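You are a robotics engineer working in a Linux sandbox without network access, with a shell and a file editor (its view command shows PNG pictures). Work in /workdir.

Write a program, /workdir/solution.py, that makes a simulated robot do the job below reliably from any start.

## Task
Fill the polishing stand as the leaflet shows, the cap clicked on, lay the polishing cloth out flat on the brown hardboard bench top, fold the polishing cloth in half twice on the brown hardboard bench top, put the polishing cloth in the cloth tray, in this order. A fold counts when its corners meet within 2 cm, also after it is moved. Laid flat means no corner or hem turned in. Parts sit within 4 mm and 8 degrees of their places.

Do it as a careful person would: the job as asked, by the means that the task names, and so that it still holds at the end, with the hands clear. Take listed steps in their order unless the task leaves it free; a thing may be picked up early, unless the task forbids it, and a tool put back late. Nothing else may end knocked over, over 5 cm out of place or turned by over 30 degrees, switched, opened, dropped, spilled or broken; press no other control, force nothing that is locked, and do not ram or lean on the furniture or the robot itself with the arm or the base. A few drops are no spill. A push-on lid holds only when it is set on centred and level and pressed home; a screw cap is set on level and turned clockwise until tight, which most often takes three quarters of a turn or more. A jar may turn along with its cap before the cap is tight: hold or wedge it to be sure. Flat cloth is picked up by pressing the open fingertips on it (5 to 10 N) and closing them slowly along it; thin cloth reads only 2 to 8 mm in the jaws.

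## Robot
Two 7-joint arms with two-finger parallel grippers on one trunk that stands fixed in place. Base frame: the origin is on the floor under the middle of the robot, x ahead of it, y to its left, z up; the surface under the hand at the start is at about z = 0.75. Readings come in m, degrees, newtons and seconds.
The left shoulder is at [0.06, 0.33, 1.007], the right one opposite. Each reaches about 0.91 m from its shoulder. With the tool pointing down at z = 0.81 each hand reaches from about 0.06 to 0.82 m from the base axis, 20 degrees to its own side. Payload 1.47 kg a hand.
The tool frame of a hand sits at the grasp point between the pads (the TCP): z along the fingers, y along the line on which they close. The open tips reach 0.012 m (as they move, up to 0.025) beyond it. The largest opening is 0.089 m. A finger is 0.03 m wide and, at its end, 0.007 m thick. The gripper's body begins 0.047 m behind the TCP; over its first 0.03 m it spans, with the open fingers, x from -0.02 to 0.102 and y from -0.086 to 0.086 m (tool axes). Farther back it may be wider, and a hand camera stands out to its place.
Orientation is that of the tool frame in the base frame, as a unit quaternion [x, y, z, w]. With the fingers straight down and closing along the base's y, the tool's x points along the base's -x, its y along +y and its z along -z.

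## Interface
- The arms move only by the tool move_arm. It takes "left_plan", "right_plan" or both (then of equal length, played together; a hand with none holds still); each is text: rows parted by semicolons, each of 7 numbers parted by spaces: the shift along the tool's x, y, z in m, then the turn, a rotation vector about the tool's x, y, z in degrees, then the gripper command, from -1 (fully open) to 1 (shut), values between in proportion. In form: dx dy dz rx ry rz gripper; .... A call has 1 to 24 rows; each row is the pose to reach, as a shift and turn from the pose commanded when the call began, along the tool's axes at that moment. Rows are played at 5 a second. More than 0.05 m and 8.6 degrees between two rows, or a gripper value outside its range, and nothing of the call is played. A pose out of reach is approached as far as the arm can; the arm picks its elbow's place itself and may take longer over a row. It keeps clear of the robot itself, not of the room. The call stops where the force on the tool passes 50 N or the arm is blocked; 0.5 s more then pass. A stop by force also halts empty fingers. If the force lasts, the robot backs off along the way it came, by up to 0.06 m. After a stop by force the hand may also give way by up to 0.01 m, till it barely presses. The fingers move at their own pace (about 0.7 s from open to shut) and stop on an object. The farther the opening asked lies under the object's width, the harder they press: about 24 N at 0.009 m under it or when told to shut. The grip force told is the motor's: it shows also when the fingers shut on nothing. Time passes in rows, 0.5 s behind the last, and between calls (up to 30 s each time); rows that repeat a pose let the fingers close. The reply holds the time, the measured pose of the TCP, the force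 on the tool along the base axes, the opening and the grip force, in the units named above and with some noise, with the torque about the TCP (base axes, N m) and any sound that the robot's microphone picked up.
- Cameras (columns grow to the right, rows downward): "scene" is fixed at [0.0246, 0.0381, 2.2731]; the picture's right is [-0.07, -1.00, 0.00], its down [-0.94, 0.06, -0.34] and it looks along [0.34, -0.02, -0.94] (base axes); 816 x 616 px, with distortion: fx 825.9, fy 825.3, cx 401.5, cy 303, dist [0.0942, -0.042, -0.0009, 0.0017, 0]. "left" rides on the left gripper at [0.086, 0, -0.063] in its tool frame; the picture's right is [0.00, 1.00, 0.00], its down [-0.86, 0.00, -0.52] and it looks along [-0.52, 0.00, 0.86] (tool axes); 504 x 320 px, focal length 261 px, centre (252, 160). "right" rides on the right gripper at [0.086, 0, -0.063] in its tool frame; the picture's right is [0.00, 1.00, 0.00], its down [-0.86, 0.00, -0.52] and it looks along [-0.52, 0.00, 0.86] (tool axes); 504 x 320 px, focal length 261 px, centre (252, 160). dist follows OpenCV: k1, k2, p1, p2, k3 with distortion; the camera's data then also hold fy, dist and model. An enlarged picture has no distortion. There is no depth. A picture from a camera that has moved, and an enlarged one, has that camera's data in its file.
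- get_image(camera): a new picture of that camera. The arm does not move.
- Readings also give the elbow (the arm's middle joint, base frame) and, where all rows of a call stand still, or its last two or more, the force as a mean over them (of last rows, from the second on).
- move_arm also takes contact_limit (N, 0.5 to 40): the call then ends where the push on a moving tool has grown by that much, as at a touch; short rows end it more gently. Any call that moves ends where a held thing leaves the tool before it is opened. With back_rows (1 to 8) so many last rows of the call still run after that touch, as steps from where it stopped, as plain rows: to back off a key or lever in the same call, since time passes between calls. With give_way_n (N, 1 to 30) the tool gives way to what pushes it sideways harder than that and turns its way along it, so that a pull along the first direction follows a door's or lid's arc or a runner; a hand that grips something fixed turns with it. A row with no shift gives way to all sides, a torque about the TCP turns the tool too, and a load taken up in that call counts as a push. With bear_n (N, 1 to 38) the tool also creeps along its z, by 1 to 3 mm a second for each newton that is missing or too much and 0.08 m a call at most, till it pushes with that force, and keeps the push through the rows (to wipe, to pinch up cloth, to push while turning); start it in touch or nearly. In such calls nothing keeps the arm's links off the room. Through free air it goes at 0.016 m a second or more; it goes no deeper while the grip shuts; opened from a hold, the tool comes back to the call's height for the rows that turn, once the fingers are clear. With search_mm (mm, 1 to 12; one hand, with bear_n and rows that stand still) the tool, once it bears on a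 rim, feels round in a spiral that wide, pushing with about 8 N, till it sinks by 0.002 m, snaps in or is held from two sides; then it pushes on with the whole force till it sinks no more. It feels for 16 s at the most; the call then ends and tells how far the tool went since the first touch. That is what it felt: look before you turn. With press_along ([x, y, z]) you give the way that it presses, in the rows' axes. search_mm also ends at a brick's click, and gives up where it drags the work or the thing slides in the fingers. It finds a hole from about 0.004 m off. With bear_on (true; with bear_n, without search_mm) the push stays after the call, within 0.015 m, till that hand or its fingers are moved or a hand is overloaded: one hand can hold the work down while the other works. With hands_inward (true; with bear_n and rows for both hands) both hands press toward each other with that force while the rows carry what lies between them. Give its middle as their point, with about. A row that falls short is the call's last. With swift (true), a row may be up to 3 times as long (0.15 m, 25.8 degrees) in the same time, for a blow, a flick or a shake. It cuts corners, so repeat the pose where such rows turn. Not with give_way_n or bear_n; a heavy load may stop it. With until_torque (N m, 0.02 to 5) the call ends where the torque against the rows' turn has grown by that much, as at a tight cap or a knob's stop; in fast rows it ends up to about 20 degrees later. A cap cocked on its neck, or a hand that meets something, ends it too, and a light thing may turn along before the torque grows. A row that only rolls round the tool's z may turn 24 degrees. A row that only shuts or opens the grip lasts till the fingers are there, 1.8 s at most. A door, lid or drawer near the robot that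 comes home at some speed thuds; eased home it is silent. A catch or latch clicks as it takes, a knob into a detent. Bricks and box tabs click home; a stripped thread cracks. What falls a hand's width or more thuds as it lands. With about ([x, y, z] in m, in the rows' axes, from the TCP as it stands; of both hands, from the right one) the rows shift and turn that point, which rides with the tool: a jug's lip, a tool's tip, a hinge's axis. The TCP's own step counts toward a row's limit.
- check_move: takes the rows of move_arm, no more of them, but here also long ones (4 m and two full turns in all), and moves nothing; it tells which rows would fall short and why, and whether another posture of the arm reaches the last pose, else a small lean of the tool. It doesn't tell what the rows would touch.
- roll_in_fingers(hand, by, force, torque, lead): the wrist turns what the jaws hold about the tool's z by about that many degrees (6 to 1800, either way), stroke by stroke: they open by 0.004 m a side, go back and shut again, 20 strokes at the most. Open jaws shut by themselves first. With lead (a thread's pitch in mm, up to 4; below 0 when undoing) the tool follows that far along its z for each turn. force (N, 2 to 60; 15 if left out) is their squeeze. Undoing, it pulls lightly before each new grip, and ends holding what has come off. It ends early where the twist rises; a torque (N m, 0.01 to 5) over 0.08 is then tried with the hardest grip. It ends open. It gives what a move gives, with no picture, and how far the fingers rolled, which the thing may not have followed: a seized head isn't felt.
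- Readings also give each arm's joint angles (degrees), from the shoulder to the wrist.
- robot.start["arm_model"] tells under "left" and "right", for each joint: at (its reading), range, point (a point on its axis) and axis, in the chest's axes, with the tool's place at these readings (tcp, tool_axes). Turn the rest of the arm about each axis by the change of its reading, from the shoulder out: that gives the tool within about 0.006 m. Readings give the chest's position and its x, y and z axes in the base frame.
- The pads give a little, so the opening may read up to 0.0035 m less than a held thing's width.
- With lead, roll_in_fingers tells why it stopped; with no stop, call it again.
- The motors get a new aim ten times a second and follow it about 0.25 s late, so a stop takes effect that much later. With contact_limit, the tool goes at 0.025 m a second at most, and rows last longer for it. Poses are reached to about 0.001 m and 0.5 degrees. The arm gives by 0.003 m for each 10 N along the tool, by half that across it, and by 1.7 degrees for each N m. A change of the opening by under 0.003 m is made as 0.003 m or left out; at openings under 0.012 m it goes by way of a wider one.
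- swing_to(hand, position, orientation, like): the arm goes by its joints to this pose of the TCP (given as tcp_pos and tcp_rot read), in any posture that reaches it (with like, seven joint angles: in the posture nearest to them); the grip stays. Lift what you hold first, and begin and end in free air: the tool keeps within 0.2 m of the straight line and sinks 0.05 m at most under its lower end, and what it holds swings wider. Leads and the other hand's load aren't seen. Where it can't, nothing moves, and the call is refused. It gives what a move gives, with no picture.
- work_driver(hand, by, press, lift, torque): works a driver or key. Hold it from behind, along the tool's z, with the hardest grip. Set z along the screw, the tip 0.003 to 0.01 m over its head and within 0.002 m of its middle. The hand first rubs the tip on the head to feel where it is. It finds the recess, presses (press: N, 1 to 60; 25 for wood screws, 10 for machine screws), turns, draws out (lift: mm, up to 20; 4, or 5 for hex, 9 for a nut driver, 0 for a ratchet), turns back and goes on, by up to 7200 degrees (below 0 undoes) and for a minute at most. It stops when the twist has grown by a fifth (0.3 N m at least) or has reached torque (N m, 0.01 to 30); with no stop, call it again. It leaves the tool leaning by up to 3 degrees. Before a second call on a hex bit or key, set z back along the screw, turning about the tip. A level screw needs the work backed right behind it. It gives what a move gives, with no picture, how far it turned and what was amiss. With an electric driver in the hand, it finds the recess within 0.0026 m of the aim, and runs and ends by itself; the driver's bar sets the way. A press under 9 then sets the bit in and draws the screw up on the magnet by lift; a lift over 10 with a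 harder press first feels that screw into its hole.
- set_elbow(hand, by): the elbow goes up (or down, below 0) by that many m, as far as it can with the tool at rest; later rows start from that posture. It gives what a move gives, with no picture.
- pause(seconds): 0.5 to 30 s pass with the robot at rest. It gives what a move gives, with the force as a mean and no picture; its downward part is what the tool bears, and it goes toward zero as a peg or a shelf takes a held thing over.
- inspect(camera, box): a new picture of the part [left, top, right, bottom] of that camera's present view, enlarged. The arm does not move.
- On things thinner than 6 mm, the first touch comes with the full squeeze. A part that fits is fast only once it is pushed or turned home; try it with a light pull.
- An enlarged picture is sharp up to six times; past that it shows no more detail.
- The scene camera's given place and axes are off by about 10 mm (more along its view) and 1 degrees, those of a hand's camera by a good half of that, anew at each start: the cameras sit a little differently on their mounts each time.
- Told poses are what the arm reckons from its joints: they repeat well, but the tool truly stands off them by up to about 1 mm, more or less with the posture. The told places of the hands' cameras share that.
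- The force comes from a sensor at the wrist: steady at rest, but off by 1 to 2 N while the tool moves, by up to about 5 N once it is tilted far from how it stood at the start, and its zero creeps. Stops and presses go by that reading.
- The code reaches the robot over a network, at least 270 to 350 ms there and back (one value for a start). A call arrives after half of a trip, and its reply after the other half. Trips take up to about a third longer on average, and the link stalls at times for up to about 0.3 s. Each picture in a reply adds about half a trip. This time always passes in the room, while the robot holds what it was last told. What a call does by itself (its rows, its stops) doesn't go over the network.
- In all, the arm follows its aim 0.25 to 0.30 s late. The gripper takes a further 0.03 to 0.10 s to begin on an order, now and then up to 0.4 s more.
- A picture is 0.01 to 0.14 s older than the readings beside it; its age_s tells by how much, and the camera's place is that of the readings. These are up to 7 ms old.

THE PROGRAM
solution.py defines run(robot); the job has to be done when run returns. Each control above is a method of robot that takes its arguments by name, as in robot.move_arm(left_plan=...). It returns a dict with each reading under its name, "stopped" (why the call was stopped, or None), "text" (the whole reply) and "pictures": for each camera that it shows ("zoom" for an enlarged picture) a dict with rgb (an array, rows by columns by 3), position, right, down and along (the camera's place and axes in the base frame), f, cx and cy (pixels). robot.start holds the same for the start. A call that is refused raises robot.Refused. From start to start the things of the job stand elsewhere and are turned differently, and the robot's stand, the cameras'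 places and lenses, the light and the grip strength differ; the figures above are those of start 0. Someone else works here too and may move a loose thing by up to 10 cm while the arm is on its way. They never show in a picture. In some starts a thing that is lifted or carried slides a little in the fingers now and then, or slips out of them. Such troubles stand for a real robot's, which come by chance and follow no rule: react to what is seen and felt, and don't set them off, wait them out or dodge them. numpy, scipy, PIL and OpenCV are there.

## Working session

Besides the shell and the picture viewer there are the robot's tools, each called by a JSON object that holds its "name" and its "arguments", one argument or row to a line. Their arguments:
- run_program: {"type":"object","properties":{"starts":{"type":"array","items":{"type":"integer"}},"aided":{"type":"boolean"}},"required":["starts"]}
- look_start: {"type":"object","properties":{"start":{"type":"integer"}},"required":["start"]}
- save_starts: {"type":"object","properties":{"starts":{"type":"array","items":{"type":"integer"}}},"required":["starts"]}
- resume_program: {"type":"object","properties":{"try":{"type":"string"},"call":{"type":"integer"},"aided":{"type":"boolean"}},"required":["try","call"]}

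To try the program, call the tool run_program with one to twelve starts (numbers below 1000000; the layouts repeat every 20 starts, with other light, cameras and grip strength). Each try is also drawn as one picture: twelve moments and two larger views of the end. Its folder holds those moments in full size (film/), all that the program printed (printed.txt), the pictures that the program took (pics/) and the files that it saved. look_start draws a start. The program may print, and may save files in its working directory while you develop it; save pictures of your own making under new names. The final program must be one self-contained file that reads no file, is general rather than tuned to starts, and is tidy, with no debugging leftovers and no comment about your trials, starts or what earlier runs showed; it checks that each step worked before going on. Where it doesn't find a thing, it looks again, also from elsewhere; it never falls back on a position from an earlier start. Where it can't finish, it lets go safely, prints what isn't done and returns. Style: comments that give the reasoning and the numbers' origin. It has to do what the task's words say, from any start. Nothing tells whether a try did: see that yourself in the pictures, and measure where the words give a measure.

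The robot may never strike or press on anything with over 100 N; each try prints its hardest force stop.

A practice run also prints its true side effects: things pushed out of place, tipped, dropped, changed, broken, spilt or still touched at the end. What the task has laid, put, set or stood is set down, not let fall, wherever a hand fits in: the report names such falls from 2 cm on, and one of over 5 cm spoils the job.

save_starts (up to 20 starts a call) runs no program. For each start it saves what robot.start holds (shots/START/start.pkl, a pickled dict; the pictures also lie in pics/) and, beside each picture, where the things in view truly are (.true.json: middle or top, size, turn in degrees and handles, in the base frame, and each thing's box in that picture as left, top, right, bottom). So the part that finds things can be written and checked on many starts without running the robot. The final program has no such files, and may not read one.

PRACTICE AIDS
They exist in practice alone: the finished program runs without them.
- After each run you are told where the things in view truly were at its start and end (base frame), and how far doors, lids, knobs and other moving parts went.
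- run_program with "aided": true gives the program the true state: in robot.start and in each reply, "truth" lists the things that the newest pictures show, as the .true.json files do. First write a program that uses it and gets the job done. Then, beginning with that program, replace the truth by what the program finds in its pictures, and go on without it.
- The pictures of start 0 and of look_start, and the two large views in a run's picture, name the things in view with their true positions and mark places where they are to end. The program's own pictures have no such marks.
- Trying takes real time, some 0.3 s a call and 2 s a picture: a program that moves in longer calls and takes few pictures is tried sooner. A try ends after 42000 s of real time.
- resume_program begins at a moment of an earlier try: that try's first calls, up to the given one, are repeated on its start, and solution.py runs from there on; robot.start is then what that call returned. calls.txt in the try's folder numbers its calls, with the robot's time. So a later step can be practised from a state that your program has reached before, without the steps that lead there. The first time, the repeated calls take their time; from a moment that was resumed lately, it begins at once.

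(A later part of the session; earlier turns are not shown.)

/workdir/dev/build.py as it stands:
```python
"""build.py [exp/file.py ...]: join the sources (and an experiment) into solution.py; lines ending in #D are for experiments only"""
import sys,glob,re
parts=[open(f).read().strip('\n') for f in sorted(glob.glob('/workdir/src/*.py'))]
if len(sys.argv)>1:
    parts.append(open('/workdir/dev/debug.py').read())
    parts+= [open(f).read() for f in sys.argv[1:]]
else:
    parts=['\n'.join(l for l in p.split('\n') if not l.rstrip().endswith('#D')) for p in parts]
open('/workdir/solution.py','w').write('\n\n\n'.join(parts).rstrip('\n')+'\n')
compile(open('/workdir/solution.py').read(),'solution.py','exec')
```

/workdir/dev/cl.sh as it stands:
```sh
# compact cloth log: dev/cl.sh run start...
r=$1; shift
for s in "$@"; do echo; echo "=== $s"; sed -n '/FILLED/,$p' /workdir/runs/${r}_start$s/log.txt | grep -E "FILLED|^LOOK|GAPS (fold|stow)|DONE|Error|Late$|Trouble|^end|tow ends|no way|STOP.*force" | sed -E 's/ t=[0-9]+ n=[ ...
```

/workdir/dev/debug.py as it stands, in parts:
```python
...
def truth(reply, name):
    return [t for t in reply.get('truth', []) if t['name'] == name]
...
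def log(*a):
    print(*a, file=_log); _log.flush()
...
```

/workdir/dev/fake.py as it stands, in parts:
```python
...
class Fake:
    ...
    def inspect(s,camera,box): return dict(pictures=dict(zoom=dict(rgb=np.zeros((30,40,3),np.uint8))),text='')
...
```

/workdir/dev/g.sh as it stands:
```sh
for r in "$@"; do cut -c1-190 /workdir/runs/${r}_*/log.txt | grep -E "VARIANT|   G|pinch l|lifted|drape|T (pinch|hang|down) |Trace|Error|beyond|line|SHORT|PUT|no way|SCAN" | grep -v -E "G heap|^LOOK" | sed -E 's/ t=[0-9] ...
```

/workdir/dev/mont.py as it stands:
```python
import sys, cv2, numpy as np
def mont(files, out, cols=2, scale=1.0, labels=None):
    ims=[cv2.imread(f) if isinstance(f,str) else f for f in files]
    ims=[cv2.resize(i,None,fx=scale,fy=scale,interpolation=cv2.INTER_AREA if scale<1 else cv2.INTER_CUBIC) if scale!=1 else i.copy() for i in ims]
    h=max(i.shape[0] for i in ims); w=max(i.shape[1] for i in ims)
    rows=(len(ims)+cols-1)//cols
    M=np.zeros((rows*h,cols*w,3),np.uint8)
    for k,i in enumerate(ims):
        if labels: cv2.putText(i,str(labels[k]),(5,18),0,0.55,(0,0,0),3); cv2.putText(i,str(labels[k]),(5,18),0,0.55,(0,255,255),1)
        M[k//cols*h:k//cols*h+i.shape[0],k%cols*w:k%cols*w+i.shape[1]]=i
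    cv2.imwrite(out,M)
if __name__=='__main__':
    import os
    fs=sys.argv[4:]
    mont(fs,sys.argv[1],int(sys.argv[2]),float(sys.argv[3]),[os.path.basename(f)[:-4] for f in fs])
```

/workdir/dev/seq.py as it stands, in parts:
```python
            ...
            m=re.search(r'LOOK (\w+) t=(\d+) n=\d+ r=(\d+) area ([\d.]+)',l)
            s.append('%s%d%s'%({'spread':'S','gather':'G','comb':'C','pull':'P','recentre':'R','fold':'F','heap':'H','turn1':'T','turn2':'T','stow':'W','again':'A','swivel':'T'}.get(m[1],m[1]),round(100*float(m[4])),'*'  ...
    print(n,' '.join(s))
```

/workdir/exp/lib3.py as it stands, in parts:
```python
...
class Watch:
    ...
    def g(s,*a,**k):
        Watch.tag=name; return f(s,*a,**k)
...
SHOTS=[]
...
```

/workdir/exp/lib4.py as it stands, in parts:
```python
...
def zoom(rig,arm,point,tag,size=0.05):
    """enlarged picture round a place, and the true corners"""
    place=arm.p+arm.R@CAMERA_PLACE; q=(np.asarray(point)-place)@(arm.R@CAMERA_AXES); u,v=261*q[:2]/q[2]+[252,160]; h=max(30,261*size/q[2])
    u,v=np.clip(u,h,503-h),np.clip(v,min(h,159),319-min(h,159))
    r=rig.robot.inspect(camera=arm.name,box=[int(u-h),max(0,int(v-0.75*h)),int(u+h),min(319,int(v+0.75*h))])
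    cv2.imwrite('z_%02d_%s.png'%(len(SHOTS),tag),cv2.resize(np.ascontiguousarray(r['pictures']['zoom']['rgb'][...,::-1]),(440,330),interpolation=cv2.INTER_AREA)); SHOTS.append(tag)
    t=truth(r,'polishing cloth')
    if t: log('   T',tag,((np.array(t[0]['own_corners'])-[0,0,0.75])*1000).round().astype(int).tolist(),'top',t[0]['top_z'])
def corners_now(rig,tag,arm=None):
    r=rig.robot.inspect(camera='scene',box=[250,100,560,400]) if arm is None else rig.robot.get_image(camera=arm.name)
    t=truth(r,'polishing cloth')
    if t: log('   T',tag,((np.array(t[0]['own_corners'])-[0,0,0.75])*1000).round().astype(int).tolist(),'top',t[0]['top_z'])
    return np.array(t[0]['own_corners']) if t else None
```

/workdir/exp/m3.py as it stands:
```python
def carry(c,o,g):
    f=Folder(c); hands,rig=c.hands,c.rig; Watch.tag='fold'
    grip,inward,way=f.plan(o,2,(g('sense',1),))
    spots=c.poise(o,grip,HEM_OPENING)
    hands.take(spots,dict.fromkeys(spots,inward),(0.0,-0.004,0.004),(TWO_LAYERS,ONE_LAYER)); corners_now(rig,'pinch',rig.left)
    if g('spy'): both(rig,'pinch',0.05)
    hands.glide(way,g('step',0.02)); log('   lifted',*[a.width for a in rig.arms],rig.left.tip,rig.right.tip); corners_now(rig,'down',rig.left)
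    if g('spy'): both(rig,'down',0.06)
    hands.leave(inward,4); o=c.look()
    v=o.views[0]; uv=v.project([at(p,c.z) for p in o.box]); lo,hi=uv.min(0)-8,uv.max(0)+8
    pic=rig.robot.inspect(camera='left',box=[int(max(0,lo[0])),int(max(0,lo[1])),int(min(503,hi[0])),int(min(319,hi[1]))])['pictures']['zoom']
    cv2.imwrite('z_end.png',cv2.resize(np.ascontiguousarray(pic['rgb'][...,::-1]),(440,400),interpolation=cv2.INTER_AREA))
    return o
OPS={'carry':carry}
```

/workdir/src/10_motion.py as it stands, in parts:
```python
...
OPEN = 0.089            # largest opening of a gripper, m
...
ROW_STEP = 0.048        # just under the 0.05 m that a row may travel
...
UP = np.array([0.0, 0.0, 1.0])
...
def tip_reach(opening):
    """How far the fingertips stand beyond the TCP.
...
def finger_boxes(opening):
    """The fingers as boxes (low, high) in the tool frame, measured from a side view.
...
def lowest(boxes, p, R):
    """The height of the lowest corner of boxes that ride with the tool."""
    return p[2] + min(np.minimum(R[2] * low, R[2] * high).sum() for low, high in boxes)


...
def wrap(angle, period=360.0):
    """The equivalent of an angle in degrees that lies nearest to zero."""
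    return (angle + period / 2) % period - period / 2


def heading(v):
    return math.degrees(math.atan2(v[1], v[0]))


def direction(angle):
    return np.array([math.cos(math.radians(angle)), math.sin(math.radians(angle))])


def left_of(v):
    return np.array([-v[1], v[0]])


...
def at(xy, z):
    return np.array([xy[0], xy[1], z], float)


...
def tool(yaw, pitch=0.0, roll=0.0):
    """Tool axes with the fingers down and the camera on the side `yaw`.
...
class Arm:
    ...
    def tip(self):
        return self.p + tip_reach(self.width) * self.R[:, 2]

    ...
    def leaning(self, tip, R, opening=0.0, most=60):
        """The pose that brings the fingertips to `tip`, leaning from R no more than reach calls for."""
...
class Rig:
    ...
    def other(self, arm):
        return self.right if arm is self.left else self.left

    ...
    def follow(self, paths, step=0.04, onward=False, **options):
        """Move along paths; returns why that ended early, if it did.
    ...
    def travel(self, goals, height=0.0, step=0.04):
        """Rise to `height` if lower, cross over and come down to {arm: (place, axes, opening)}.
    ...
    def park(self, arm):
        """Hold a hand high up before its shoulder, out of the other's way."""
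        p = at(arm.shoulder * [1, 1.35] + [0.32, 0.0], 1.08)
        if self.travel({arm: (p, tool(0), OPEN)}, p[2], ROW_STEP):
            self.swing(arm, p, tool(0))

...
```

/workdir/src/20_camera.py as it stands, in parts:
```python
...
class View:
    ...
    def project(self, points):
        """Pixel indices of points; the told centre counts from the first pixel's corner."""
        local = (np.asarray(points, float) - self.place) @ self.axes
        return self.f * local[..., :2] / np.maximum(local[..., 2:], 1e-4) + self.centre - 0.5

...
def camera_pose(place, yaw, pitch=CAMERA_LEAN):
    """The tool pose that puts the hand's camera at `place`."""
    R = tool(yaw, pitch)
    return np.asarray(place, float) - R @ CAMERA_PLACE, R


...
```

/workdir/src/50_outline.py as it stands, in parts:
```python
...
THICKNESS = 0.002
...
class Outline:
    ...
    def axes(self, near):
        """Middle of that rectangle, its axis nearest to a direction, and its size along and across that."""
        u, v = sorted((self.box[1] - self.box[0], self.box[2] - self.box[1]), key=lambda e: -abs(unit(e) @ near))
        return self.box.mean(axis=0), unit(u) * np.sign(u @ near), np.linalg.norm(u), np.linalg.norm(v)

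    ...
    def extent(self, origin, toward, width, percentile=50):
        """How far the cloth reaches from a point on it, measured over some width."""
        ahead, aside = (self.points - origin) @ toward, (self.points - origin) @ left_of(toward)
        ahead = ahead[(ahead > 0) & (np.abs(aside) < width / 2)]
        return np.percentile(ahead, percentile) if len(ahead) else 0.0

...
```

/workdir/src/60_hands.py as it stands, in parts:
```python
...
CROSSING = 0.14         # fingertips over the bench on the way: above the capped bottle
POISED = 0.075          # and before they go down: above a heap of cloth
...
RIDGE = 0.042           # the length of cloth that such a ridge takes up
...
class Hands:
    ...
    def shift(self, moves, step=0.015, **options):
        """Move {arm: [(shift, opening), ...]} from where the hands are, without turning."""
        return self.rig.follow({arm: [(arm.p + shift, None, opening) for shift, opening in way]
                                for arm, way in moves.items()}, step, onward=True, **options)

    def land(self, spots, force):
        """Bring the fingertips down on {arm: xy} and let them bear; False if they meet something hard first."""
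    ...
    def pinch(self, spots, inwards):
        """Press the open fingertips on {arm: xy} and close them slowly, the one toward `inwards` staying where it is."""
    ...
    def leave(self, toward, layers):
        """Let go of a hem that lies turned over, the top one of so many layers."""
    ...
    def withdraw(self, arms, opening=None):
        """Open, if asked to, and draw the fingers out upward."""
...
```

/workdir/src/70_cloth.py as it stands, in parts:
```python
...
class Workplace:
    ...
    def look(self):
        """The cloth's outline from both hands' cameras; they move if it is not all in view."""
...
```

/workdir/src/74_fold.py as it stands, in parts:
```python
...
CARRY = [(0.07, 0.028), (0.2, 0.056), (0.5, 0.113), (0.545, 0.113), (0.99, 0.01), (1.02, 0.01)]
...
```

{"name": "resume_program", "arguments": {
  "try": "063_start110",
  "call": 303,
  "aided": true
}}

```text
start 110: the program ran to its end; ended at 733 s after 31 calls; force stops 0; side effects: none; picture: runs/069_start110/film.png
truly, at the start (base frame, m): compound bar middle [0.548, 0.548, 0.78], turned -116.0 degrees; compound bar middle [0.422, 0.277, 0.78], turned -166.0 degrees; compound bar middle [0.479, 0.435, 0.78], turned 55.0 degrees; compound bar middle [0.529, 0.225, 0.78], turned -168.0 degrees; felt wheel middle [0.456, 0.081, 0.76], turned 175.0 degrees; felt wheel middle [0.431, 0.192, 0.76], turned -12.0 degrees; felt wheel middle [0.398, 0.381, 0.76], turned 90.0 degrees; felt wheel middle [0.486, 0.367, 0.76], turned -25.0 degrees; alloy polish middle [0.533, 0.119, 0.795], turned 154.0 degrees; polish cap middle [0.496, 0.584, 0.758], turned -37.0 degrees; polishing cloth middle [0.531, -0.022, 0.768], its own corners [[0.604, 0.062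, 0.751], [0.607, -0.072, 0.751], [0.571, -0.126, 0.751], [0.371, -0.007, 0.751]], 36% lying open; brown hardboard bench top top [0.7, 0.01, 0.75], turned -90.0 degrees; polish tray top [0.639, -0.374, 0.754], turned -101.0 degrees; polishing stand middle [0.635, 0.345, 0.769], turned -90.0 degrees; leaflet middle [0.851, 0.321, 0.883], turned -88.0 degrees; cloth tray middle [0.639, -0.374, 0.765], turned -101.0 degrees
truly, at the end (base frame, m): compound bar middle [0.667, 0.436, 0.788], turned 180.0 degrees; compound bar middle [0.667, 0.393, 0.788], turned -90.0 degrees; compound bar middle [0.667, 0.352, 0.788], turned 90.0 degrees; compound bar middle [0.666, 0.31, 0.788], turned 90.0 degrees; felt wheel middle [0.599, 0.319, 0.768], turned -127.0 degrees; felt wheel middle [0.6, 0.428, 0.768], turned 0.0 degrees; felt wheel middle [0.6, 0.374, 0.768], turned 87.0 degrees; felt wheel middle [0.599, 0.266, 0.768], turned -120.0 degrees; alloy polish middle [0.662, 0.261, 0.803], turned -119.0 degrees; polish cap middle [0.662, 0.261, 0.844], turned -79.0 degrees; polishing cloth middle [0.459, -0.014, 0.756], its own corners [[0.389, 0.055, 0.754], [0.402, 0.064, 0.755], [0.394, 0.061, 0.751], [0.381, 0.053, 0.766]], 26% lying open; brown hardboard bench top top [0.7, 0.01, 0.75], turned -90.0 degrees; polish tray top [0.639, -0.374, 0.754], turned -101.0 degrees; polishing stand middle [0.634, 0.347, 0.769], turned -91.0 degrees; cloth tray middle [0.639, -0.374, 0.765], turned -101.0 degrees
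```

```bash
cd /workdir; sh dev/g.sh 068 069; python3 dev/mont.py /tmp/m.png 5 0.8 runs/06[89]_start110/z_*.png
```

```text
VARIANT ops=['carry'],spy=1,set=dict(PAST={2:0.012})
   pinch l w 5.1 r w 7.0
   T pinch [[707, 75, 4], [437, 61, 6], [438, 60, 3], [702, 70, 1]] top 0.773
   lifted 0.0048 0.007 [0.682  0.0585 0.7574] [ 0.689  -0.0726  0.7566]
   T down [[720, 76, 3], [679, 73, 12], [680, 72, 8], [715, 70, 1]] top 0.778
   SHORT 0.026 ['left hand out of reach, approached as far as the arm can: row 7 (row 7: the arm is stretched; short by 0.004 m and 0.0 degrees)', 'right hand out of reach, approached as far
   SHORT 0.026 ['left hand out of reach, approached as far as the arm can: row 1 (row 1: the arm is stretched; short by 0.006 m and 0.0 degrees)', 'right hand out of reach, approached as far
   SHORT 0.025 ['left hand out of reach, approached as far as the arm can: row 1 (row 1: the arm is stretched; short by 0.006 m and 0.0 degrees)', 'right hand out of reach, approached as far
   SHORT 0.024 ['left hand out of reach, approached as far as the arm can: row 1 (row 1: the arm is stretched; short by 0.006 m and 0.0 degrees)', 'right hand out of reach, approached as far
   SHORT 0.024 ['left hand out of reach, approached as far as the arm can: row 1 (row 1: the arm is stretched; short by 0.006 m and 0.0 degrees)', 'right hand out of reach, approached as far
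   G fold [ 8.  9.  9. 11. 11. 16.] [[68, 82, 3], [73, 84, 10], [62, 83, 10], [63, 76, 1]]
VARIANT ops=['carry'],spy=1,sense=-1,set=dict(PAST={2:0.012})
   pinch l w 3.5 r w 9.0
   pinch l w 1.9
   pinch l w 3.5
   T pinch [[660, 67, 19], [404, 61, 15], [395, 61, 1], [661, 61, 2]] top 0.786
   lifted 0.0035 0.0083 [0.4123 0.045  0.7584] [ 0.4208 -0.0878  0.7567]
   T down [[412, 55, 27], [402, 63, 9], [394, 61, 1], [413, 50, 9]] top 0.779
   G fold [ 8.  9. 15. 16. 21. 26.] [[-65, 73, 4], [-52, 82, 5], [-60, 79, 1], [-73, 71, 16]]
```

View /tmp/m.png

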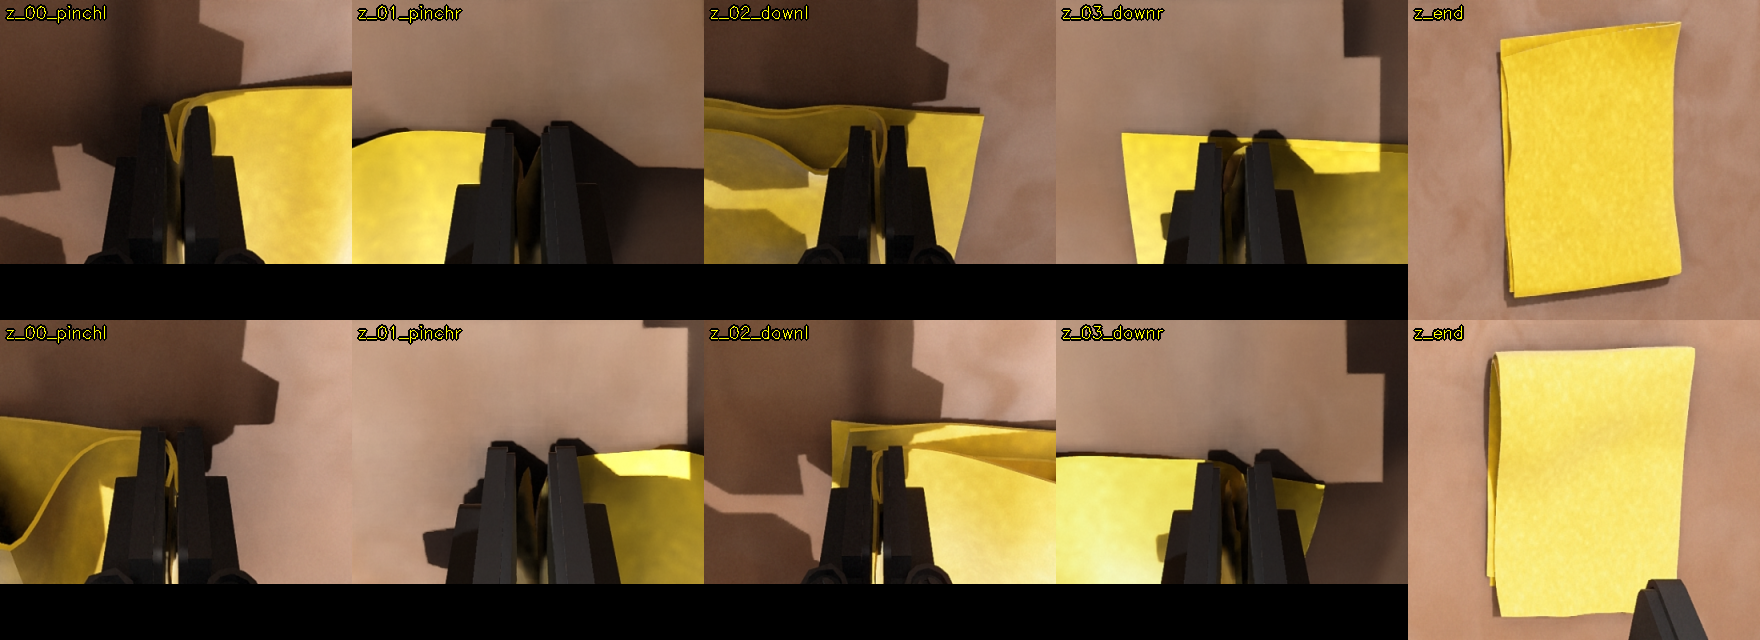

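```bash
cd /workdir && sh dev/cl.sh 061 100 101 103 104 105 106 107 108 109 110 111 112 | sed -E 's/box [0-9 ]+wav/w/g; s/flat True/FLAT/g' | cut -c1-900
```

```text
=== 100
FILLED t=758 r=19|heap 0.209 w 48 |s0.38|s0.81|s1.02|fold 0.513 w 4 | [ 2. 9. 305. 306. 307. 308.]|swivel|fold 0.497 w 7 | [ 2. 4. 287. 288. 289. 290.]|fold 0.262 w 3 | [ 2. 13. 15. 16. 29. 31.]|swivel|stow 0.259 w 9 | [ 3. 9. 16. 17. 25. 25.]|DONE|end 4 1140.3 cpu 78 real 35|
=== 101
FILLED t=1469 r=34|heap 0.187 w 39 | NO spread|swivel| NO spread|swivel| NO spread|swivel| NO spread|swivel| NO spread|swivel| NO spread|swivel| NO spread|swivel|gather 0.261 w 31 | NO spread|swivel|s0.23|s0.39|s0.47|s0.71|s1.01|fold 0.500 w 8 | [ 9. 16. 293. 298. 298. 303.]|swivel|fold 0.259 w 9 | [10. 11. 14. 16. 20. 22.]|swivel|stow 0.244 w 11 | [14. 19. 24. 26. 38. 44.]|DONE|end 4 2099.1 cpu 150 real 63|
=== 103
FILLED t=613 r=15|heap 0.214 w 24 | NO spread|swivel| NO spread|swivel| NO spread|swivel| NO spread|swivel|s0.38|s0.45|s0.78|s1.02|fold 0.517 w 4 | [ 10. 17. 297. 303. 308. 313.]|swivel| NO fold|again| NO fold|again| NO fold|again| NO fold|again|again|s0.56|s0.56|s0.45|s0.65|s0.23| NO spread|swivel|s0.24|s0.41|s0.57|s0.61|s0.72|s0.74|s0.67|s0.67|s0.66|s0.70|s0.67|s0.62|gather 0.311 w 39 |s0.39|s0.59| job.do_cloth(kits[0]); log('DONE')|<run_path>.Late|end 1 1853.0 cpu 106 real 77|
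=== 104
FILLED t=409 r=10|heap 0.356 w 81 |s0.59|s1.02|fold 0.518 w 3 | [ 5. 9. 306. 309. 310. 313.]|swivel|fold 0.265 w 6 | [ 4. 7. 13. 16. 17. 19.]|swivel|stow 0.260 w 6 | [ 5. 7. 18. 18. 23. 24.]|DONE|end 4 699.3 cpu 35 real 22|
=== 105
FILLED t=466 r=14|heap 0.363 w 61 |s0.39|s0.54|s0.85|s0.85|s1.00|brush 1.006 w 9 |pull 1.016 w 4 FLAT |fold 0.510 w 4 | [ 9. 13. 305. 310. 310. 315.]|swivel|fold 0.265 w 20 | [ 9. 18. 19. 20. 26. 30.]|swivel|stow 0.257 w 15 | [ 4. 11. 12. 12. 17. 20.]|DONE|end 4 897.3 cpu 39 real 31|
=== 106
FILLED t=473 r=12|heap 0.242 w 39 |s0.54|s0.46|s0.44|s0.43|s0.72|s0.90|s0.94|s1.01|s1.02|fold 0.512 w 6 | [ 10. 19. 304. 306. 309. 311.]|swivel|fold 0.306 w 27 | [ 23. 34. 38. 200. 227. 237.]|again|s0.72|s0.80|s0.83|s0.80|s0.84|s0.84|s0.83|s0.81|s0.98|s0.90|s0.87|s0.82|s0.83|s1.01|s0.97|pull 1.009 w 6 FLAT |fold 0.504 w 7 | [ 4. 19. 300. 302. 305. 307.]|swivel| NO fold|again|fold 0.269 w 18 | [ 11. 17. 17. 184. 185. 195.]|swivel| job.do_cloth(kits[0]); log('DONE')|<run_path>.Late|end 3 1859.8 cpu 121 real 77|
=== 107
FILLED t=713 r=20|heap 0.255 w 52 |s0.78|s1.01|s1.01|fold 0.504 w 6 | [ 8. 43. 271. 276. 311. 316.]|swivel| NO fold|again| NO fold|again| NO fold|again| NO fold|again|again|s0.51|s0.55|s0.88|s0.98|brush 0.985 w 13 |s1.02|brush 1.025 w 5 FLAT |fold 0.516 w 5 | [ 18. 19. 308. 308. 311. 311.]|swivel| NO fold|again| NO fold|again| NO fold|again| NO fold|again|again|s0.51|s0.53|s0.58|s0.92|s1.01|brush 1.017 w 33 |s0.99|brush 1.014 w 32 |s0.96|s0.99|brush 1.000 w 13 |s0.90|s0.86|s1.01|s0.98|s0.99|s0.98|brush 0.995 w 7 |pull 1.000 w 7 |fold 0.506 w 6 | [ 14. 42. 270. 280. 306. 316.]|swivel|swivel|swivel|swivel| NO fold|again|swivel|swivel|swivel|swivel| NO fold|again|swivel|swivel|swivel| job.do_cloth(kits[0]); log('DONE')|<run_path>.Late|end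 2 2230.9 cpu 122 real 75|
=== 108
FILLED t=566 r=15|heap 0.179 w 49 | STOP call 277 stopped in row 7 (left hand): the force on the tool passed its limit at 60 N (the readings are from after the |s0.38| STOP call 280 stopped in row 4 (right hand): the force on the tool passed its limit at 60 N (the readings are from after the|s0.37|s0.37| NO spread| REFUSED swing_to it found no way there; nothing moved| STOP call 307 stopped in row 5 (right hand): the force on the tool passed its limit at 59 N (the readings are from after the|swivel|s0.59|s0.92|s1.00|brush 1.010 w 21 |brush 1.009 w 22 |s1.01|brush 1.017 w 10 |s0.95|s0.89|s0.88|s0.79|s0.82|s0.97| NO spread|swivel|s1.02|brush 1.021 w 10 FLAT | NO fold|swivel|again|brush 1.031 w 9 FLAT | NO fold|swivel|fold 0.499 w 12 | [ 14. 34. 278. 291. 298. 311.]|swivel|fold 0.464 w 24 | [ 21. 30. 259. 277. 280. 299.]|again|s0.50| NO spread|swivel|s0.37|s0.60|s1.01|fold 0.505 w 11 | [ 5.
=== 109
FILLED t=510 r=14|heap 0.255 w 48 |s0.43|s0.46|s0.40|s0.30|s0.41|s0.48|s0.73|s0.88|s0.87|s0.99|s1.01|s1.00|pull 1.011 w 8 FLAT | NO fold|swivel|fold 0.521 w 5 | [ 21. 21. 306. 308. 314. 314.]|swivel| NO fold|again| NO fold|again| NO fold|again| NO fold|again|again|s0.52|s0.57|s0.50|s0.44|s0.40|s0.33|s0.34|s0.29|gather 0.280 w 22 |s0.49|gather 0.213 w 22 |s0.55|s0.59| NO spread|swivel| job.do_cloth(kits[0]); log('DONE')|<run_path>.Late|end 1 1755.9 cpu 125 real 76|
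=== 110
FILLED t=459 r=11|heap 0.244 w 18 |s0.88|s0.87|s1.01|fold 0.498 w 8 | [ 20. 116. 300. 300. 308. 311.]|swivel|fold 0.445 w 16 | [ 34. 114. 248. 248. 258. 266.]|again|s0.49|s0.82|s1.00|s1.02|fold 0.506 w 5 | [ 47. 72. 303. 308. 311. 318.]|swivel|fold 0.455 w 40 | [ 65. 80. 255. 261. 295. 305.]|again|s0.50|s0.53|s0.42|s0.50|s0.70|s0.77|s0.67|s0.49|s0.43|s0.71|s0.86|s1.01|fold 0.513 w 8 | [ 5. 15. 305. 308. 313. 316.]|swivel|fold 0.258 w 6 | [12. 33. 34. 39. 43. 47.]|swivel|stow 0.251 w 21 | [19. 25. 30. 30. 32. 41.]|DONE|end 4 1700.4 cpu 99 real 69|
=== 111
FILLED t=477 r=12|heap 0.279 w 74 |s0.57|s0.99|s0.89|s0.98|brush 0.987 w 7 |pull 0.995 w 10 |pull 0.994 w 9 |s1.00|brush 1.006 w 6 |pull 1.008 w 6 |fold 0.508 w 6 | [ 71. 76. 307. 311. 315. 320.]|swivel|fold 0.472 w 31 | [ 71. 83. 272. 278. 308. 320.]|fold 0.464 w 23 | [ 70. 74. 268. 274. 298. 308.]|swivel|fold 0.441 w 33 | [ 71. 90. 243. 250. 292. 304.]|again|s0.42|s0.63|s1.01|pull 1.016 w 5 FLAT |fold 0.511 w 4 | [ 69. 77. 308. 311. 314. 321.]|swivel|fold 0.478 w 29 | [ 69. 76. 271. 274. 299. 311.]|fold 0.258 w 28 | [26. 29. 61. 74. 75. 89.]|swivel|stow 0.244 w 29 | [ 28. 36. 53. 73. 81. 103.]|again|gather 0.247 w 27 |gather 0.307 w 31 |s0.29|s0.48|s0.49|s0.68|s0.73|s0.83|s1.01|brush 1.018 w 24 |s0.96|brush 0.947 w 11 |brush 0.948 w 15 |s1.02|fold 0.456 w 8 | [ 11. 29. 263. 271. 292. 301.]|again|s0.50| job.do_cloth(kits[0]); log('DONE')|<run_path>.Late|end 1 1882.3 cpu 83 real 75|
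=== 112
FILLED t=466 r=12|heap 0.261 w 29 |s0.49|s0.99|s1.01|fold 0.509 w 3 | [ 5. 10. 305. 306. 309. 310.]|swivel|fold 0.266 w 19 | [ 4. 13. 20. 23. 30. 33.]|swivel|stow 0.242 w 8 | [ 5. 9. 18. 19. 22. 24.]|DONE|end 4 779.1 cpu 43 real 25|
```

```bash
cd /workdir && cat >> exp/m3.py <<'E'
def end_zoom(c,o,tag='end'):
    rig=c.rig; v=o.views[0]; uv=v.project([at(p,c.z) for p in o.box]); lo,hi=uv.min(0)-8,uv.max(0)+8
    pic=rig.robot.inspect(camera='left',box=[int(max(0,lo[0])),int(max(0,lo[1])),int(min(503,hi[0])),int(min(319,hi[1]))])['pictures']['zoom']
    im=np.ascontiguousarray(pic['rgb'][...,::-1]); k=400/max(im.shape[:2])
    cv2.imwrite('z_%02d_%s.png'%(len(SHOTS),tag),cv2.resize(im,None,fx=k,fy=k,interpolation=cv2.INTER_AREA)); SHOTS.append(tag)
def single(c,o,g):
    hands,rig=c.hands,c.rig; Watch.tag='fold'; sense=g('sense',1); arm=getattr(rig,g('arm','left')); spy=rig.other(arm)
    m,ahead,length,width=o.axes(sense*X); side=left_of(ahead); m=m+g('aside',0.0)*side
    start=m-ahead*o.extent(m,-ahead,0.03,90); goal=m+ahead*o.extent(m,ahead,0.03,50)
    opening=g('opening',0.05); xy=start+ahead*(opening/2-g('beyond',0.003)); yaw=heading(ahead)+g('yaw',90)*sense
    yaw=wrap(yaw); roll=math.degrees(2*THICKNESS/(opening+0.007))*np.sign(ahead@direction(yaw+90))
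    R=tool(yaw,0,roll)
    if g('spy'): rig.travel({spy:(*camera_pose(at(m+(-0.3 if spy is rig.right else 0.3)*Y,c.z+0.25),-90 if spy is rig.right else 90,-15),OPEN)},c.z+0.2)
    else: rig.park(spy)
    rig.travel({arm:(*arm.leaning(at(xy,c.z+POISED),R,opening),opening)},c.z+CROSSING)
    hands.pinch({arm:xy},{arm:ahead}); corners_now(rig,'pinch',arm)
    def shot(tag):
        if g('spy'): zoom(rig,spy,arm.tip,tag,0.12)
    shot('pinch')
    held=arm.tip[:2].copy(); end=goal-ahead*(RIDGE-g('past',0.012)); R=tool(yaw)
    way=[(*arm.leaning(at(held+s*(end-held),c.z+h),R),None) for s,h in g('carry',CARRY)]
    rig.follow({arm:way[:3]},g('step',0.02),onward=True); shot('mid')
    rig.follow({arm:way[3:]},g('step',0.02),onward=True); log('   lifted',arm.width,arm.tip); corners_now(rig,'down',arm); shot('down')
    keep=hands.arms; hands.arms=[arm]; hands.leave(ahead,4); hands.arms=keep
    o=c.look(); end_zoom(c,o); return o
OPS['single']=single
E
grep -n "def camera_pose" -A12 src/20_camera.py
cat > dev/queue.txt <<'E'
ops=['single'],spy=1
ops=['single'],spy=1,sense=-1,arm='right',yaw=-90
E
python3 dev/build.py exp/lib3.py exp/lib4.py exp/m2.py exp/m3.py
```

```text
152:def camera_pose(place, yaw, pitch=CAMERA_LEAN):
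153-    """The tool pose that puts the hand's camera at `place`."""
154-    R = tool(yaw, pitch)
155-    return np.asarray(place, float) - R @ CAMERA_PLACE, R
156-
157-
158-def aimed_pose(target, yaw, pitch, distance):
159-    """The tool pose from which the hand's camera looks straight at `target`."""
160-    return camera_pose(target - distance * tool(yaw, pitch) @ CAMERA_AXES[:, 2], yaw, pitch)
161-
162-
163-def bench_colour(image, known=None):
164-    """The bench's colour in a picture: the commonest reddish brown, or the one like `known`."""
```

{"name": "resume_program", "arguments": {
  "try": "063_start110",
  "call": 303,
  "aided": true
}}

```text
start 110: the program ran to its end; ended at 725 s after 27 calls; force stops 0; side effects: none; picture: runs/070_start110/film.png
truly, at the start (base frame, m): compound bar middle [0.548, 0.548, 0.78], turned -116.0 degrees; compound bar middle [0.422, 0.277, 0.78], turned -166.0 degrees; compound bar middle [0.479, 0.435, 0.78], turned 55.0 degrees; compound bar middle [0.529, 0.225, 0.78], turned -168.0 degrees; felt wheel middle [0.456, 0.081, 0.76], turned 175.0 degrees; felt wheel middle [0.431, 0.192, 0.76], turned -12.0 degrees; felt wheel middle [0.398, 0.381, 0.76], turned 90.0 degrees; felt wheel middle [0.486, 0.367, 0.76], turned -25.0 degrees; alloy polish middle [0.533, 0.119, 0.795], turned 154.0 degrees; polish cap middle [0.496, 0.584, 0.758], turned -37.0 degrees; polishing cloth middle [0.531, -0.022, 0.768], its own corners [[0.604, 0.062, 0.751], [0.607, -0.072, 0.751], [0.571, -0.126, 0.751], [0.371, -0.007, 0.751]], 36% lying open; brown hardboard bench top top [0.7, 0.01, 0.75], turned -90.0 degrees; polish tray top [0.639, -0.374, 0.754], turned -101.0 degrees; polishing stand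 middle [0.635, 0.345, 0.769], turned -90.0 degrees; leaflet middle [0.851, 0.321, 0.883], turned -88.0 degrees; cloth tray middle [0.639, -0.374, 0.765], turned -101.0 degrees
truly, at the end (base frame, m): compound bar middle [0.667, 0.436, 0.788], turned 180.0 degrees; compound bar middle [0.667, 0.393, 0.788], turned -90.0 degrees; compound bar middle [0.667, 0.352, 0.788], turned 90.0 degrees; compound bar middle [0.666, 0.31, 0.788], turned 90.0 degrees; felt wheel middle [0.599, 0.319, 0.768], turned -127.0 degrees; felt wheel middle [0.6, 0.428, 0.768], turned 0.0 degrees; felt wheel middle [0.6, 0.374, 0.768], turned 87.0 degrees; felt wheel middle [0.599, 0.266, 0.768], turned -120.0 degrees; alloy polish middle [0.662, 0.261, 0.803], turned -119.0 degrees; polish cap middle [0.662, 0.261, 0.844], turned -79.0 degrees; polishing cloth middle [0.655, -0.002, 0.755], its own corners [[0.724, 0.073, 0.752], [0.731, 0.07, 0.753], [0.725, 0.072, 0.77], [0.718, 0.068, 0.751]], 27% lying open; brown hardboard bench top top [0.7, 0.01, 0.75], turned -90.0 degrees; polish tray top [0.639, -0.374, 0.754], turned -101.0 degrees; polishing stand middle [0.634, 0.347, 0.769], turned -91.0 degrees; cloth tray middle [0.639, -0.374, 0.765], turned -101.0 degrees
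```

{"name": "resume_program", "arguments": {
  "try": "063_start110",
  "call": 303,
  "aided": true
}}

```text
start 110: the program ran to its end; ended at 720 s after 23 calls; force stops 0; side effects: none; picture: runs/071_start110/film.png
truly, at the start (base frame, m): compound bar middle [0.548, 0.548, 0.78], turned -116.0 degrees; compound bar middle [0.422, 0.277, 0.78], turned -166.0 degrees; compound bar middle [0.479, 0.435, 0.78], turned 55.0 degrees; compound bar middle [0.529, 0.225, 0.78], turned -168.0 degrees; felt wheel middle [0.456, 0.081, 0.76], turned 175.0 degrees; felt wheel middle [0.431, 0.192, 0.76], turned -12.0 degrees; felt wheel middle [0.398, 0.381, 0.76], turned 90.0 degrees; felt wheel middle [0.486, 0.367, 0.76], turned -25.0 degrees; alloy polish middle [0.533, 0.119, 0.795], turned 154.0 degrees; polish cap middle [0.496, 0.584, 0.758], turned -37.0 degrees; polishing cloth middle [0.531, -0.022, 0.768], its own corners [[0.604, 0.062, 0.751], [0.607, -0.072, 0.751], [0.571, -0.126, 0.751], [0.371, -0.007, 0.751]], 36% lying open; brown hardboard bench top top [0.7, 0.01, 0.75], turned -90.0 degrees; polish tray top [0.639, -0.374, 0.754], turned -101.0 degrees; polishing stand middle [0.635, 0.345, 0.769], turned -90.0 degrees; leaflet middle [0.851, 0.321, 0.883], turned -88.0 degrees; cloth tray middle [0.639, -0.374, 0.765], turned -101.0 degrees
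truly, at the end (base frame, m): compound bar middle [0.667, 0.436, 0.788], turned 180.0 degrees; compound bar middle [0.667, 0.393, 0.788], turned -90.0 degrees; compound bar middle [0.667, 0.352, 0.788], turned 90.0 degrees; compound bar middle [0.666, 0.31, 0.788], turned 90.0 degrees; felt wheel middle [0.599, 0.319, 0.768], turned -127.0 degrees; felt wheel middle [0.6, 0.428, 0.768], turned 0.0 degrees; felt wheel middle [0.6, 0.374, 0.768], turned 87.0 degrees; felt wheel middle [0.599, 0.266, 0.768], turned -120.0 degrees; alloy polish middle [0.662, 0.261, 0.803], turned -119.0 degrees; polish cap middle [0.662, 0.261, 0.844], turned -79.0 degrees; polishing cloth middle [0.467, -0.005, 0.756], its own corners [[0.353, 0.045, 0.751], [0.399, 0.062, 0.756], [0.39, 0.059, 0.751], [0.546, 0.035, 0.752]], 30% lying open; brown hardboard bench top top [0.7, 0.01, 0.75], turned -90.0 degrees; polish tray top [0.639, -0.374, 0.754], turned -101.0 degrees; polishing stand middle [0.634, 0.347, 0.769], turned -91.0 degrees; cloth tray middle [0.639, -0.374, 0.765], turned -101.0 degrees
```

```bash
cd /workdir; sh dev/g.sh 070 071; python3 dev/mont.py /tmp/m.png 4 0.9 runs/07[01]_start110/z_*.png
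```

```text
VARIANT ops=['single'],spy=1
   pinch l w 8.0
   T pinch [[709, 74, 4], [425, 35, 40], [403, 38, 1], [703, 68, 1]] top 0.79
   T pinch [[709, 74, 4], [425, 35, 40], [403, 38, 1], [703, 68, 1]] top 0.79
   lifted 0.008 [ 0.6869 -0.0026  0.7597]
   T down [[723, 73, 4], [689, 48, 44], [649, 51, 7], [718, 68, 1]] top 0.794
   T down [[724, 73, 4], [689, 48, 44], [649, 51, 7], [718, 68, 1]] top 0.794
   SHORT 0.056 ['left hand out of reach, approached as far as the arm can: row 3 (row 3: the arm is stretched; short by 0.007 m and 0.0 degrees)']
   SHORT 0.056 ['left hand out of reach, approached as far as the arm can: row 1 (row 1: the arm is stretched; short by 0.007 m and 0.0 degrees)']
   SHORT 0.055 ['left hand out of reach, approached as far as the arm can: row 1 (row 1: the arm is stretched; short by 0.006 m and 0.0 degrees)']
   SHORT 0.054 ['left hand out of reach, approached as far as the arm can: row 1 (row 1: the arm is stretched; short by 0.006 m and 0.0 degrees)']
   SHORT 0.054 ['left hand out of reach, approached as far as the arm can: row 1 (row 1: the arm is stretched; short by 0.006 m and 0.0 degrees)']
   G fold [ 8.  8. 13. 18. 18. 21.] [[67, 78, 2], [74, 75, 3], [68, 77, 20], [61, 73, 1]]
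VARIANT ops=['single'],spy=1,sense=-1,arm='right',yaw=-90
   T pinch [[704, 40, 28], [403, 57, 15], [394, 57, 1], [704, 67, 1]] top 0.778
   T pinch [[704, 40, 28], [403, 57, 15], [394, 57, 1], [704, 67, 1]] top 0.778
   lifted 0.0026 [ 0.4189 -0.0154  0.7616]
   T down [[441, -13, 28], [399, 58, 15], [390, 59, 1], [563, 40, 3]] top 0.789
   T down [[441, -14, 28], [399, 58, 15], [390, 59, 1], [563, 40, 3]] top 0.789
   G fold [ 11.  40.  49. 150. 158. 193.] [[-110, 52, 1], [-64, 69, 6], [-73, 66, 1], [83, 42, 2]]
```

View /tmp/m.png

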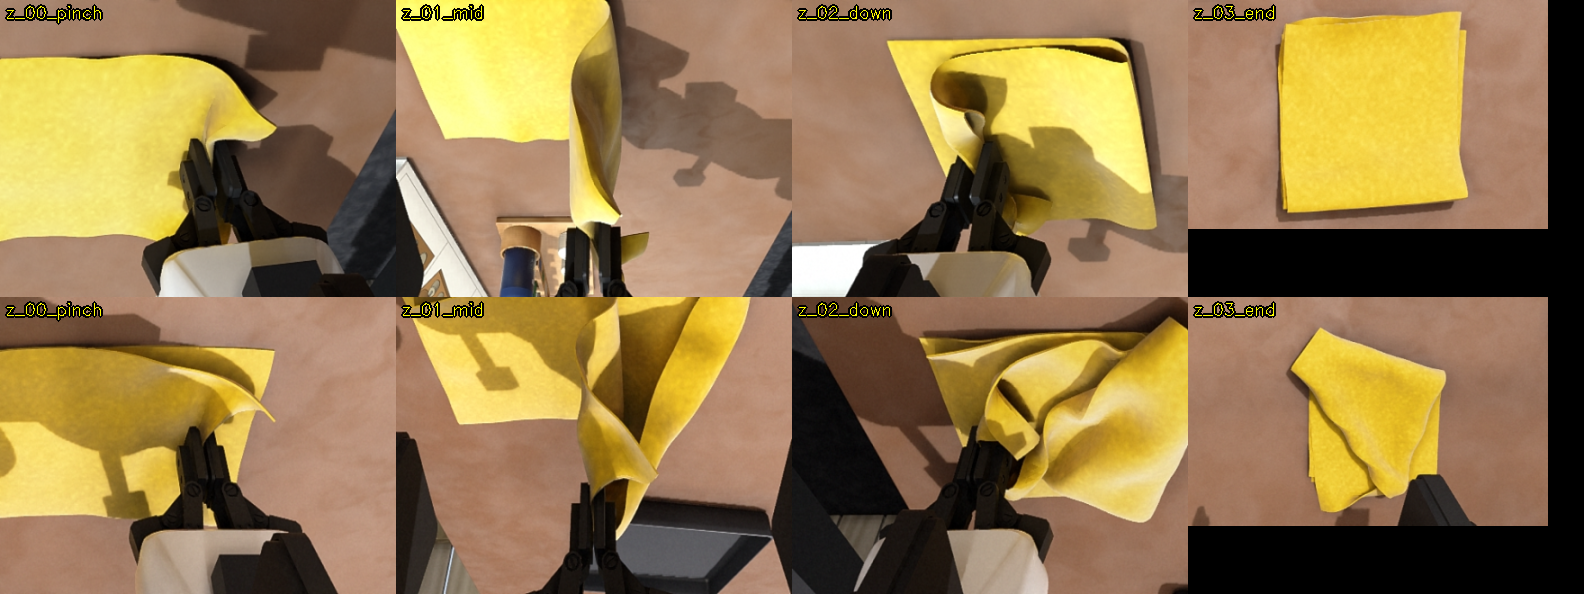

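```bash
cd /workdir && cat >> exp/m3.py <<'E'
def pscan(c,o,g):
    hands,rig=c.hands,c.rig; arm=getattr(rig,g('arm','left'))
    for k,(sense,aside,opening,beyond,roll0,roll1,press,rows) in enumerate(g('scan')):
        m,ahead,length,width=o.axes(sense*X); m=m+aside/1000*left_of(ahead)*sense; opening/=1000
        start=m-ahead*o.extent(m,-ahead,0.03,90); xy=start+ahead*(opening/2-beyond/1000); yaw=wrap(heading(ahead)+90*sense)
        s=np.sign(ahead@direction(yaw+90)); R=tool(yaw,0,s*roll0); C0=Watch.C.copy()
        rig.travel({arm:(at(xy,c.z+0.05)-tip_reach(opening)*R[:,2],R,opening)},c.z+0.1,ROW_STEP)
        T0_=np.array(rig.reply[arm.name+'_wrist_torque']); hands.land({arm:xy},press); T=np.array(rig.reply[arm.name+'_wrist_torque'])-T0_
        lever=np.cross(UP,T)[:2]@ahead/max(arm.force[2],1); h=arm.tip[2]-c.z; F=arm.force[2]
        level=lowest(finger_boxes(opening),arm.p,arm.R); tip=arm.tip; path=[]
        for w in [*np.linspace(opening,0,rows+1)[1:],0,0]:
            R=tool(yaw,0,s*(roll0+(roll1-roll0)*min(1,(opening-w)/(opening-0.012))))
            p=tip+at(ahead,0)*(opening-w)/2-tip_reach(w)*R[:,2]
            path.append((at(p,level-lowest(finger_boxes(w),at(p,0),R)),R,w))
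        rig.follow({arm:path},onward=True,bear_n=press); w0=arm.width
        hands.shift({arm:[(at(0.02*ahead,0.03),None)]}); w1=arm.width
        zoom(rig,arm,arm.tip-0.015*UP,'p%d'%k,0.07); C=np.array(truth(rig.robot.last,'polishing cloth')[0]['own_corners'])
        log('  SCAN',(sense,aside,opening,beyond,roll0,roll1,press,rows),'lever %.0f h %.1f F %.0f w %.1f %.1f'%(1000*lever,1000*h,F,1000*w0,1000*w1),'d',np.round(1000*np.linalg.norm(C-C0,axis=1)))
        hands.shift({arm:[(at(-0.02*ahead,-0.02),None),(at(-0.05*ahead,-0.022),0.05)]}); hands.withdraw([arm]); Watch.tag='open'; o=c.look()
    return o
OPS['pscan']=pscan
E
cat > dev/queue.txt <<'E'
ops=['pscan'],scan=[(-1,0,50,3,2,2,7,7),(1,0,50,3,2,2,7,7),(-1,30,50,3,4,4,7,7),(1,30,50,3,0,0,7,7),(-1,-30,50,3,3,10,7,10),(1,-30,50,3,3,10,7,10),(-1,0,54,3,2,8,10,10),(1,0,54,3,2,8,10,10)]
E
python3 dev/build.py exp/lib3.py exp/lib4.py exp/m2.py exp/m3.py
```

```text
(no output)
```

{"name": "resume_program", "arguments": {
  "try": "063_start110",
  "call": 303,
  "aided": true
}}

```text
start 110: the program ran to its end; ended at 902 s after 115 calls; force stops 1, the hardest at 78 N; side effects: none; picture: runs/072_start110/film.png
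truly, at the start (base frame, m): compound bar middle [0.548, 0.548, 0.78], turned -116.0 degrees; compound bar middle [0.422, 0.277, 0.78], turned -166.0 degrees; compound bar middle [0.479, 0.435, 0.78], turned 55.0 degrees; compound bar middle [0.529, 0.225, 0.78], turned -168.0 degrees; felt wheel middle [0.456, 0.081, 0.76], turned 175.0 degrees; felt wheel middle [0.431, 0.192, 0.76], turned -12.0 degrees; felt wheel middle [0.398, 0.381, 0.76], turned 90.0 degrees; felt wheel middle [0.486, 0.367, 0.76], turned -25.0 degrees; alloy polish middle [0.533, 0.119, 0.795], turned 154.0 degrees; polish cap middle [0.496, 0.584, 0.758], turned -37.0 degrees; polishing cloth middle [0.531, -0.022, 0.768], its own corners [[0.604, 0.062, 0.751], [0.607, -0.072, 0.751], [0.571, -0.126, 0.751], [0.371, -0.007, 0.751]], 36% lying open; brown hardboard bench top top [0.7, 0.01, 0.75], turned -90.0 degrees; polish tray top [0.639, -0.374, 0.754], turned -101.0 degrees; polishing stand middle [0.635, 0.345, 0.769], turned -90.0 degrees; leaflet middle [0.851, 0.321, 0.883], turned -88.0 degrees; cloth tray middle [0.639, -0.374, 0.765], turned -101.0 degrees
truly, at the end (base frame, m): compound bar middle [0.667, 0.436, 0.788], turned 180.0 degrees; compound bar middle [0.667, 0.393, 0.788], turned -90.0 degrees; compound bar middle [0.667, 0.352, 0.788], turned 90.0 degrees; compound bar middle [0.666, 0.31, 0.788], turned 90.0 degrees; felt wheel middle [0.599, 0.319, 0.768], turned -127.0 degrees; felt wheel middle [0.6, 0.428, 0.768], turned 0.0 degrees; felt wheel middle [0.6, 0.374, 0.768], turned 87.0 degrees; felt wheel middle [0.599, 0.266, 0.768], turned -120.0 degrees; alloy polish middle [0.662, 0.261, 0.803], turned -119.0 degrees; polish cap middle [0.662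, 0.261, 0.844], turned -79.0 degrees; polishing cloth middle [0.569, 0.012, 0.755], its own corners [[0.707, 0.101, 0.752], [0.414, 0.044, 0.752], [0.414, 0.039, 0.751], [0.708, 0.1, 0.751]], 46% lying open; brown hardboard bench top top [0.7, 0.01, 0.75], turned -90.0 degrees; polish tray top [0.639, -0.374, 0.754], turned -101.0 degrees; polishing stand middle [0.634, 0.347, 0.769], turned -91.0 degrees; cloth tray middle [0.639, -0.374, 0.765], turned -101.0 degrees
```

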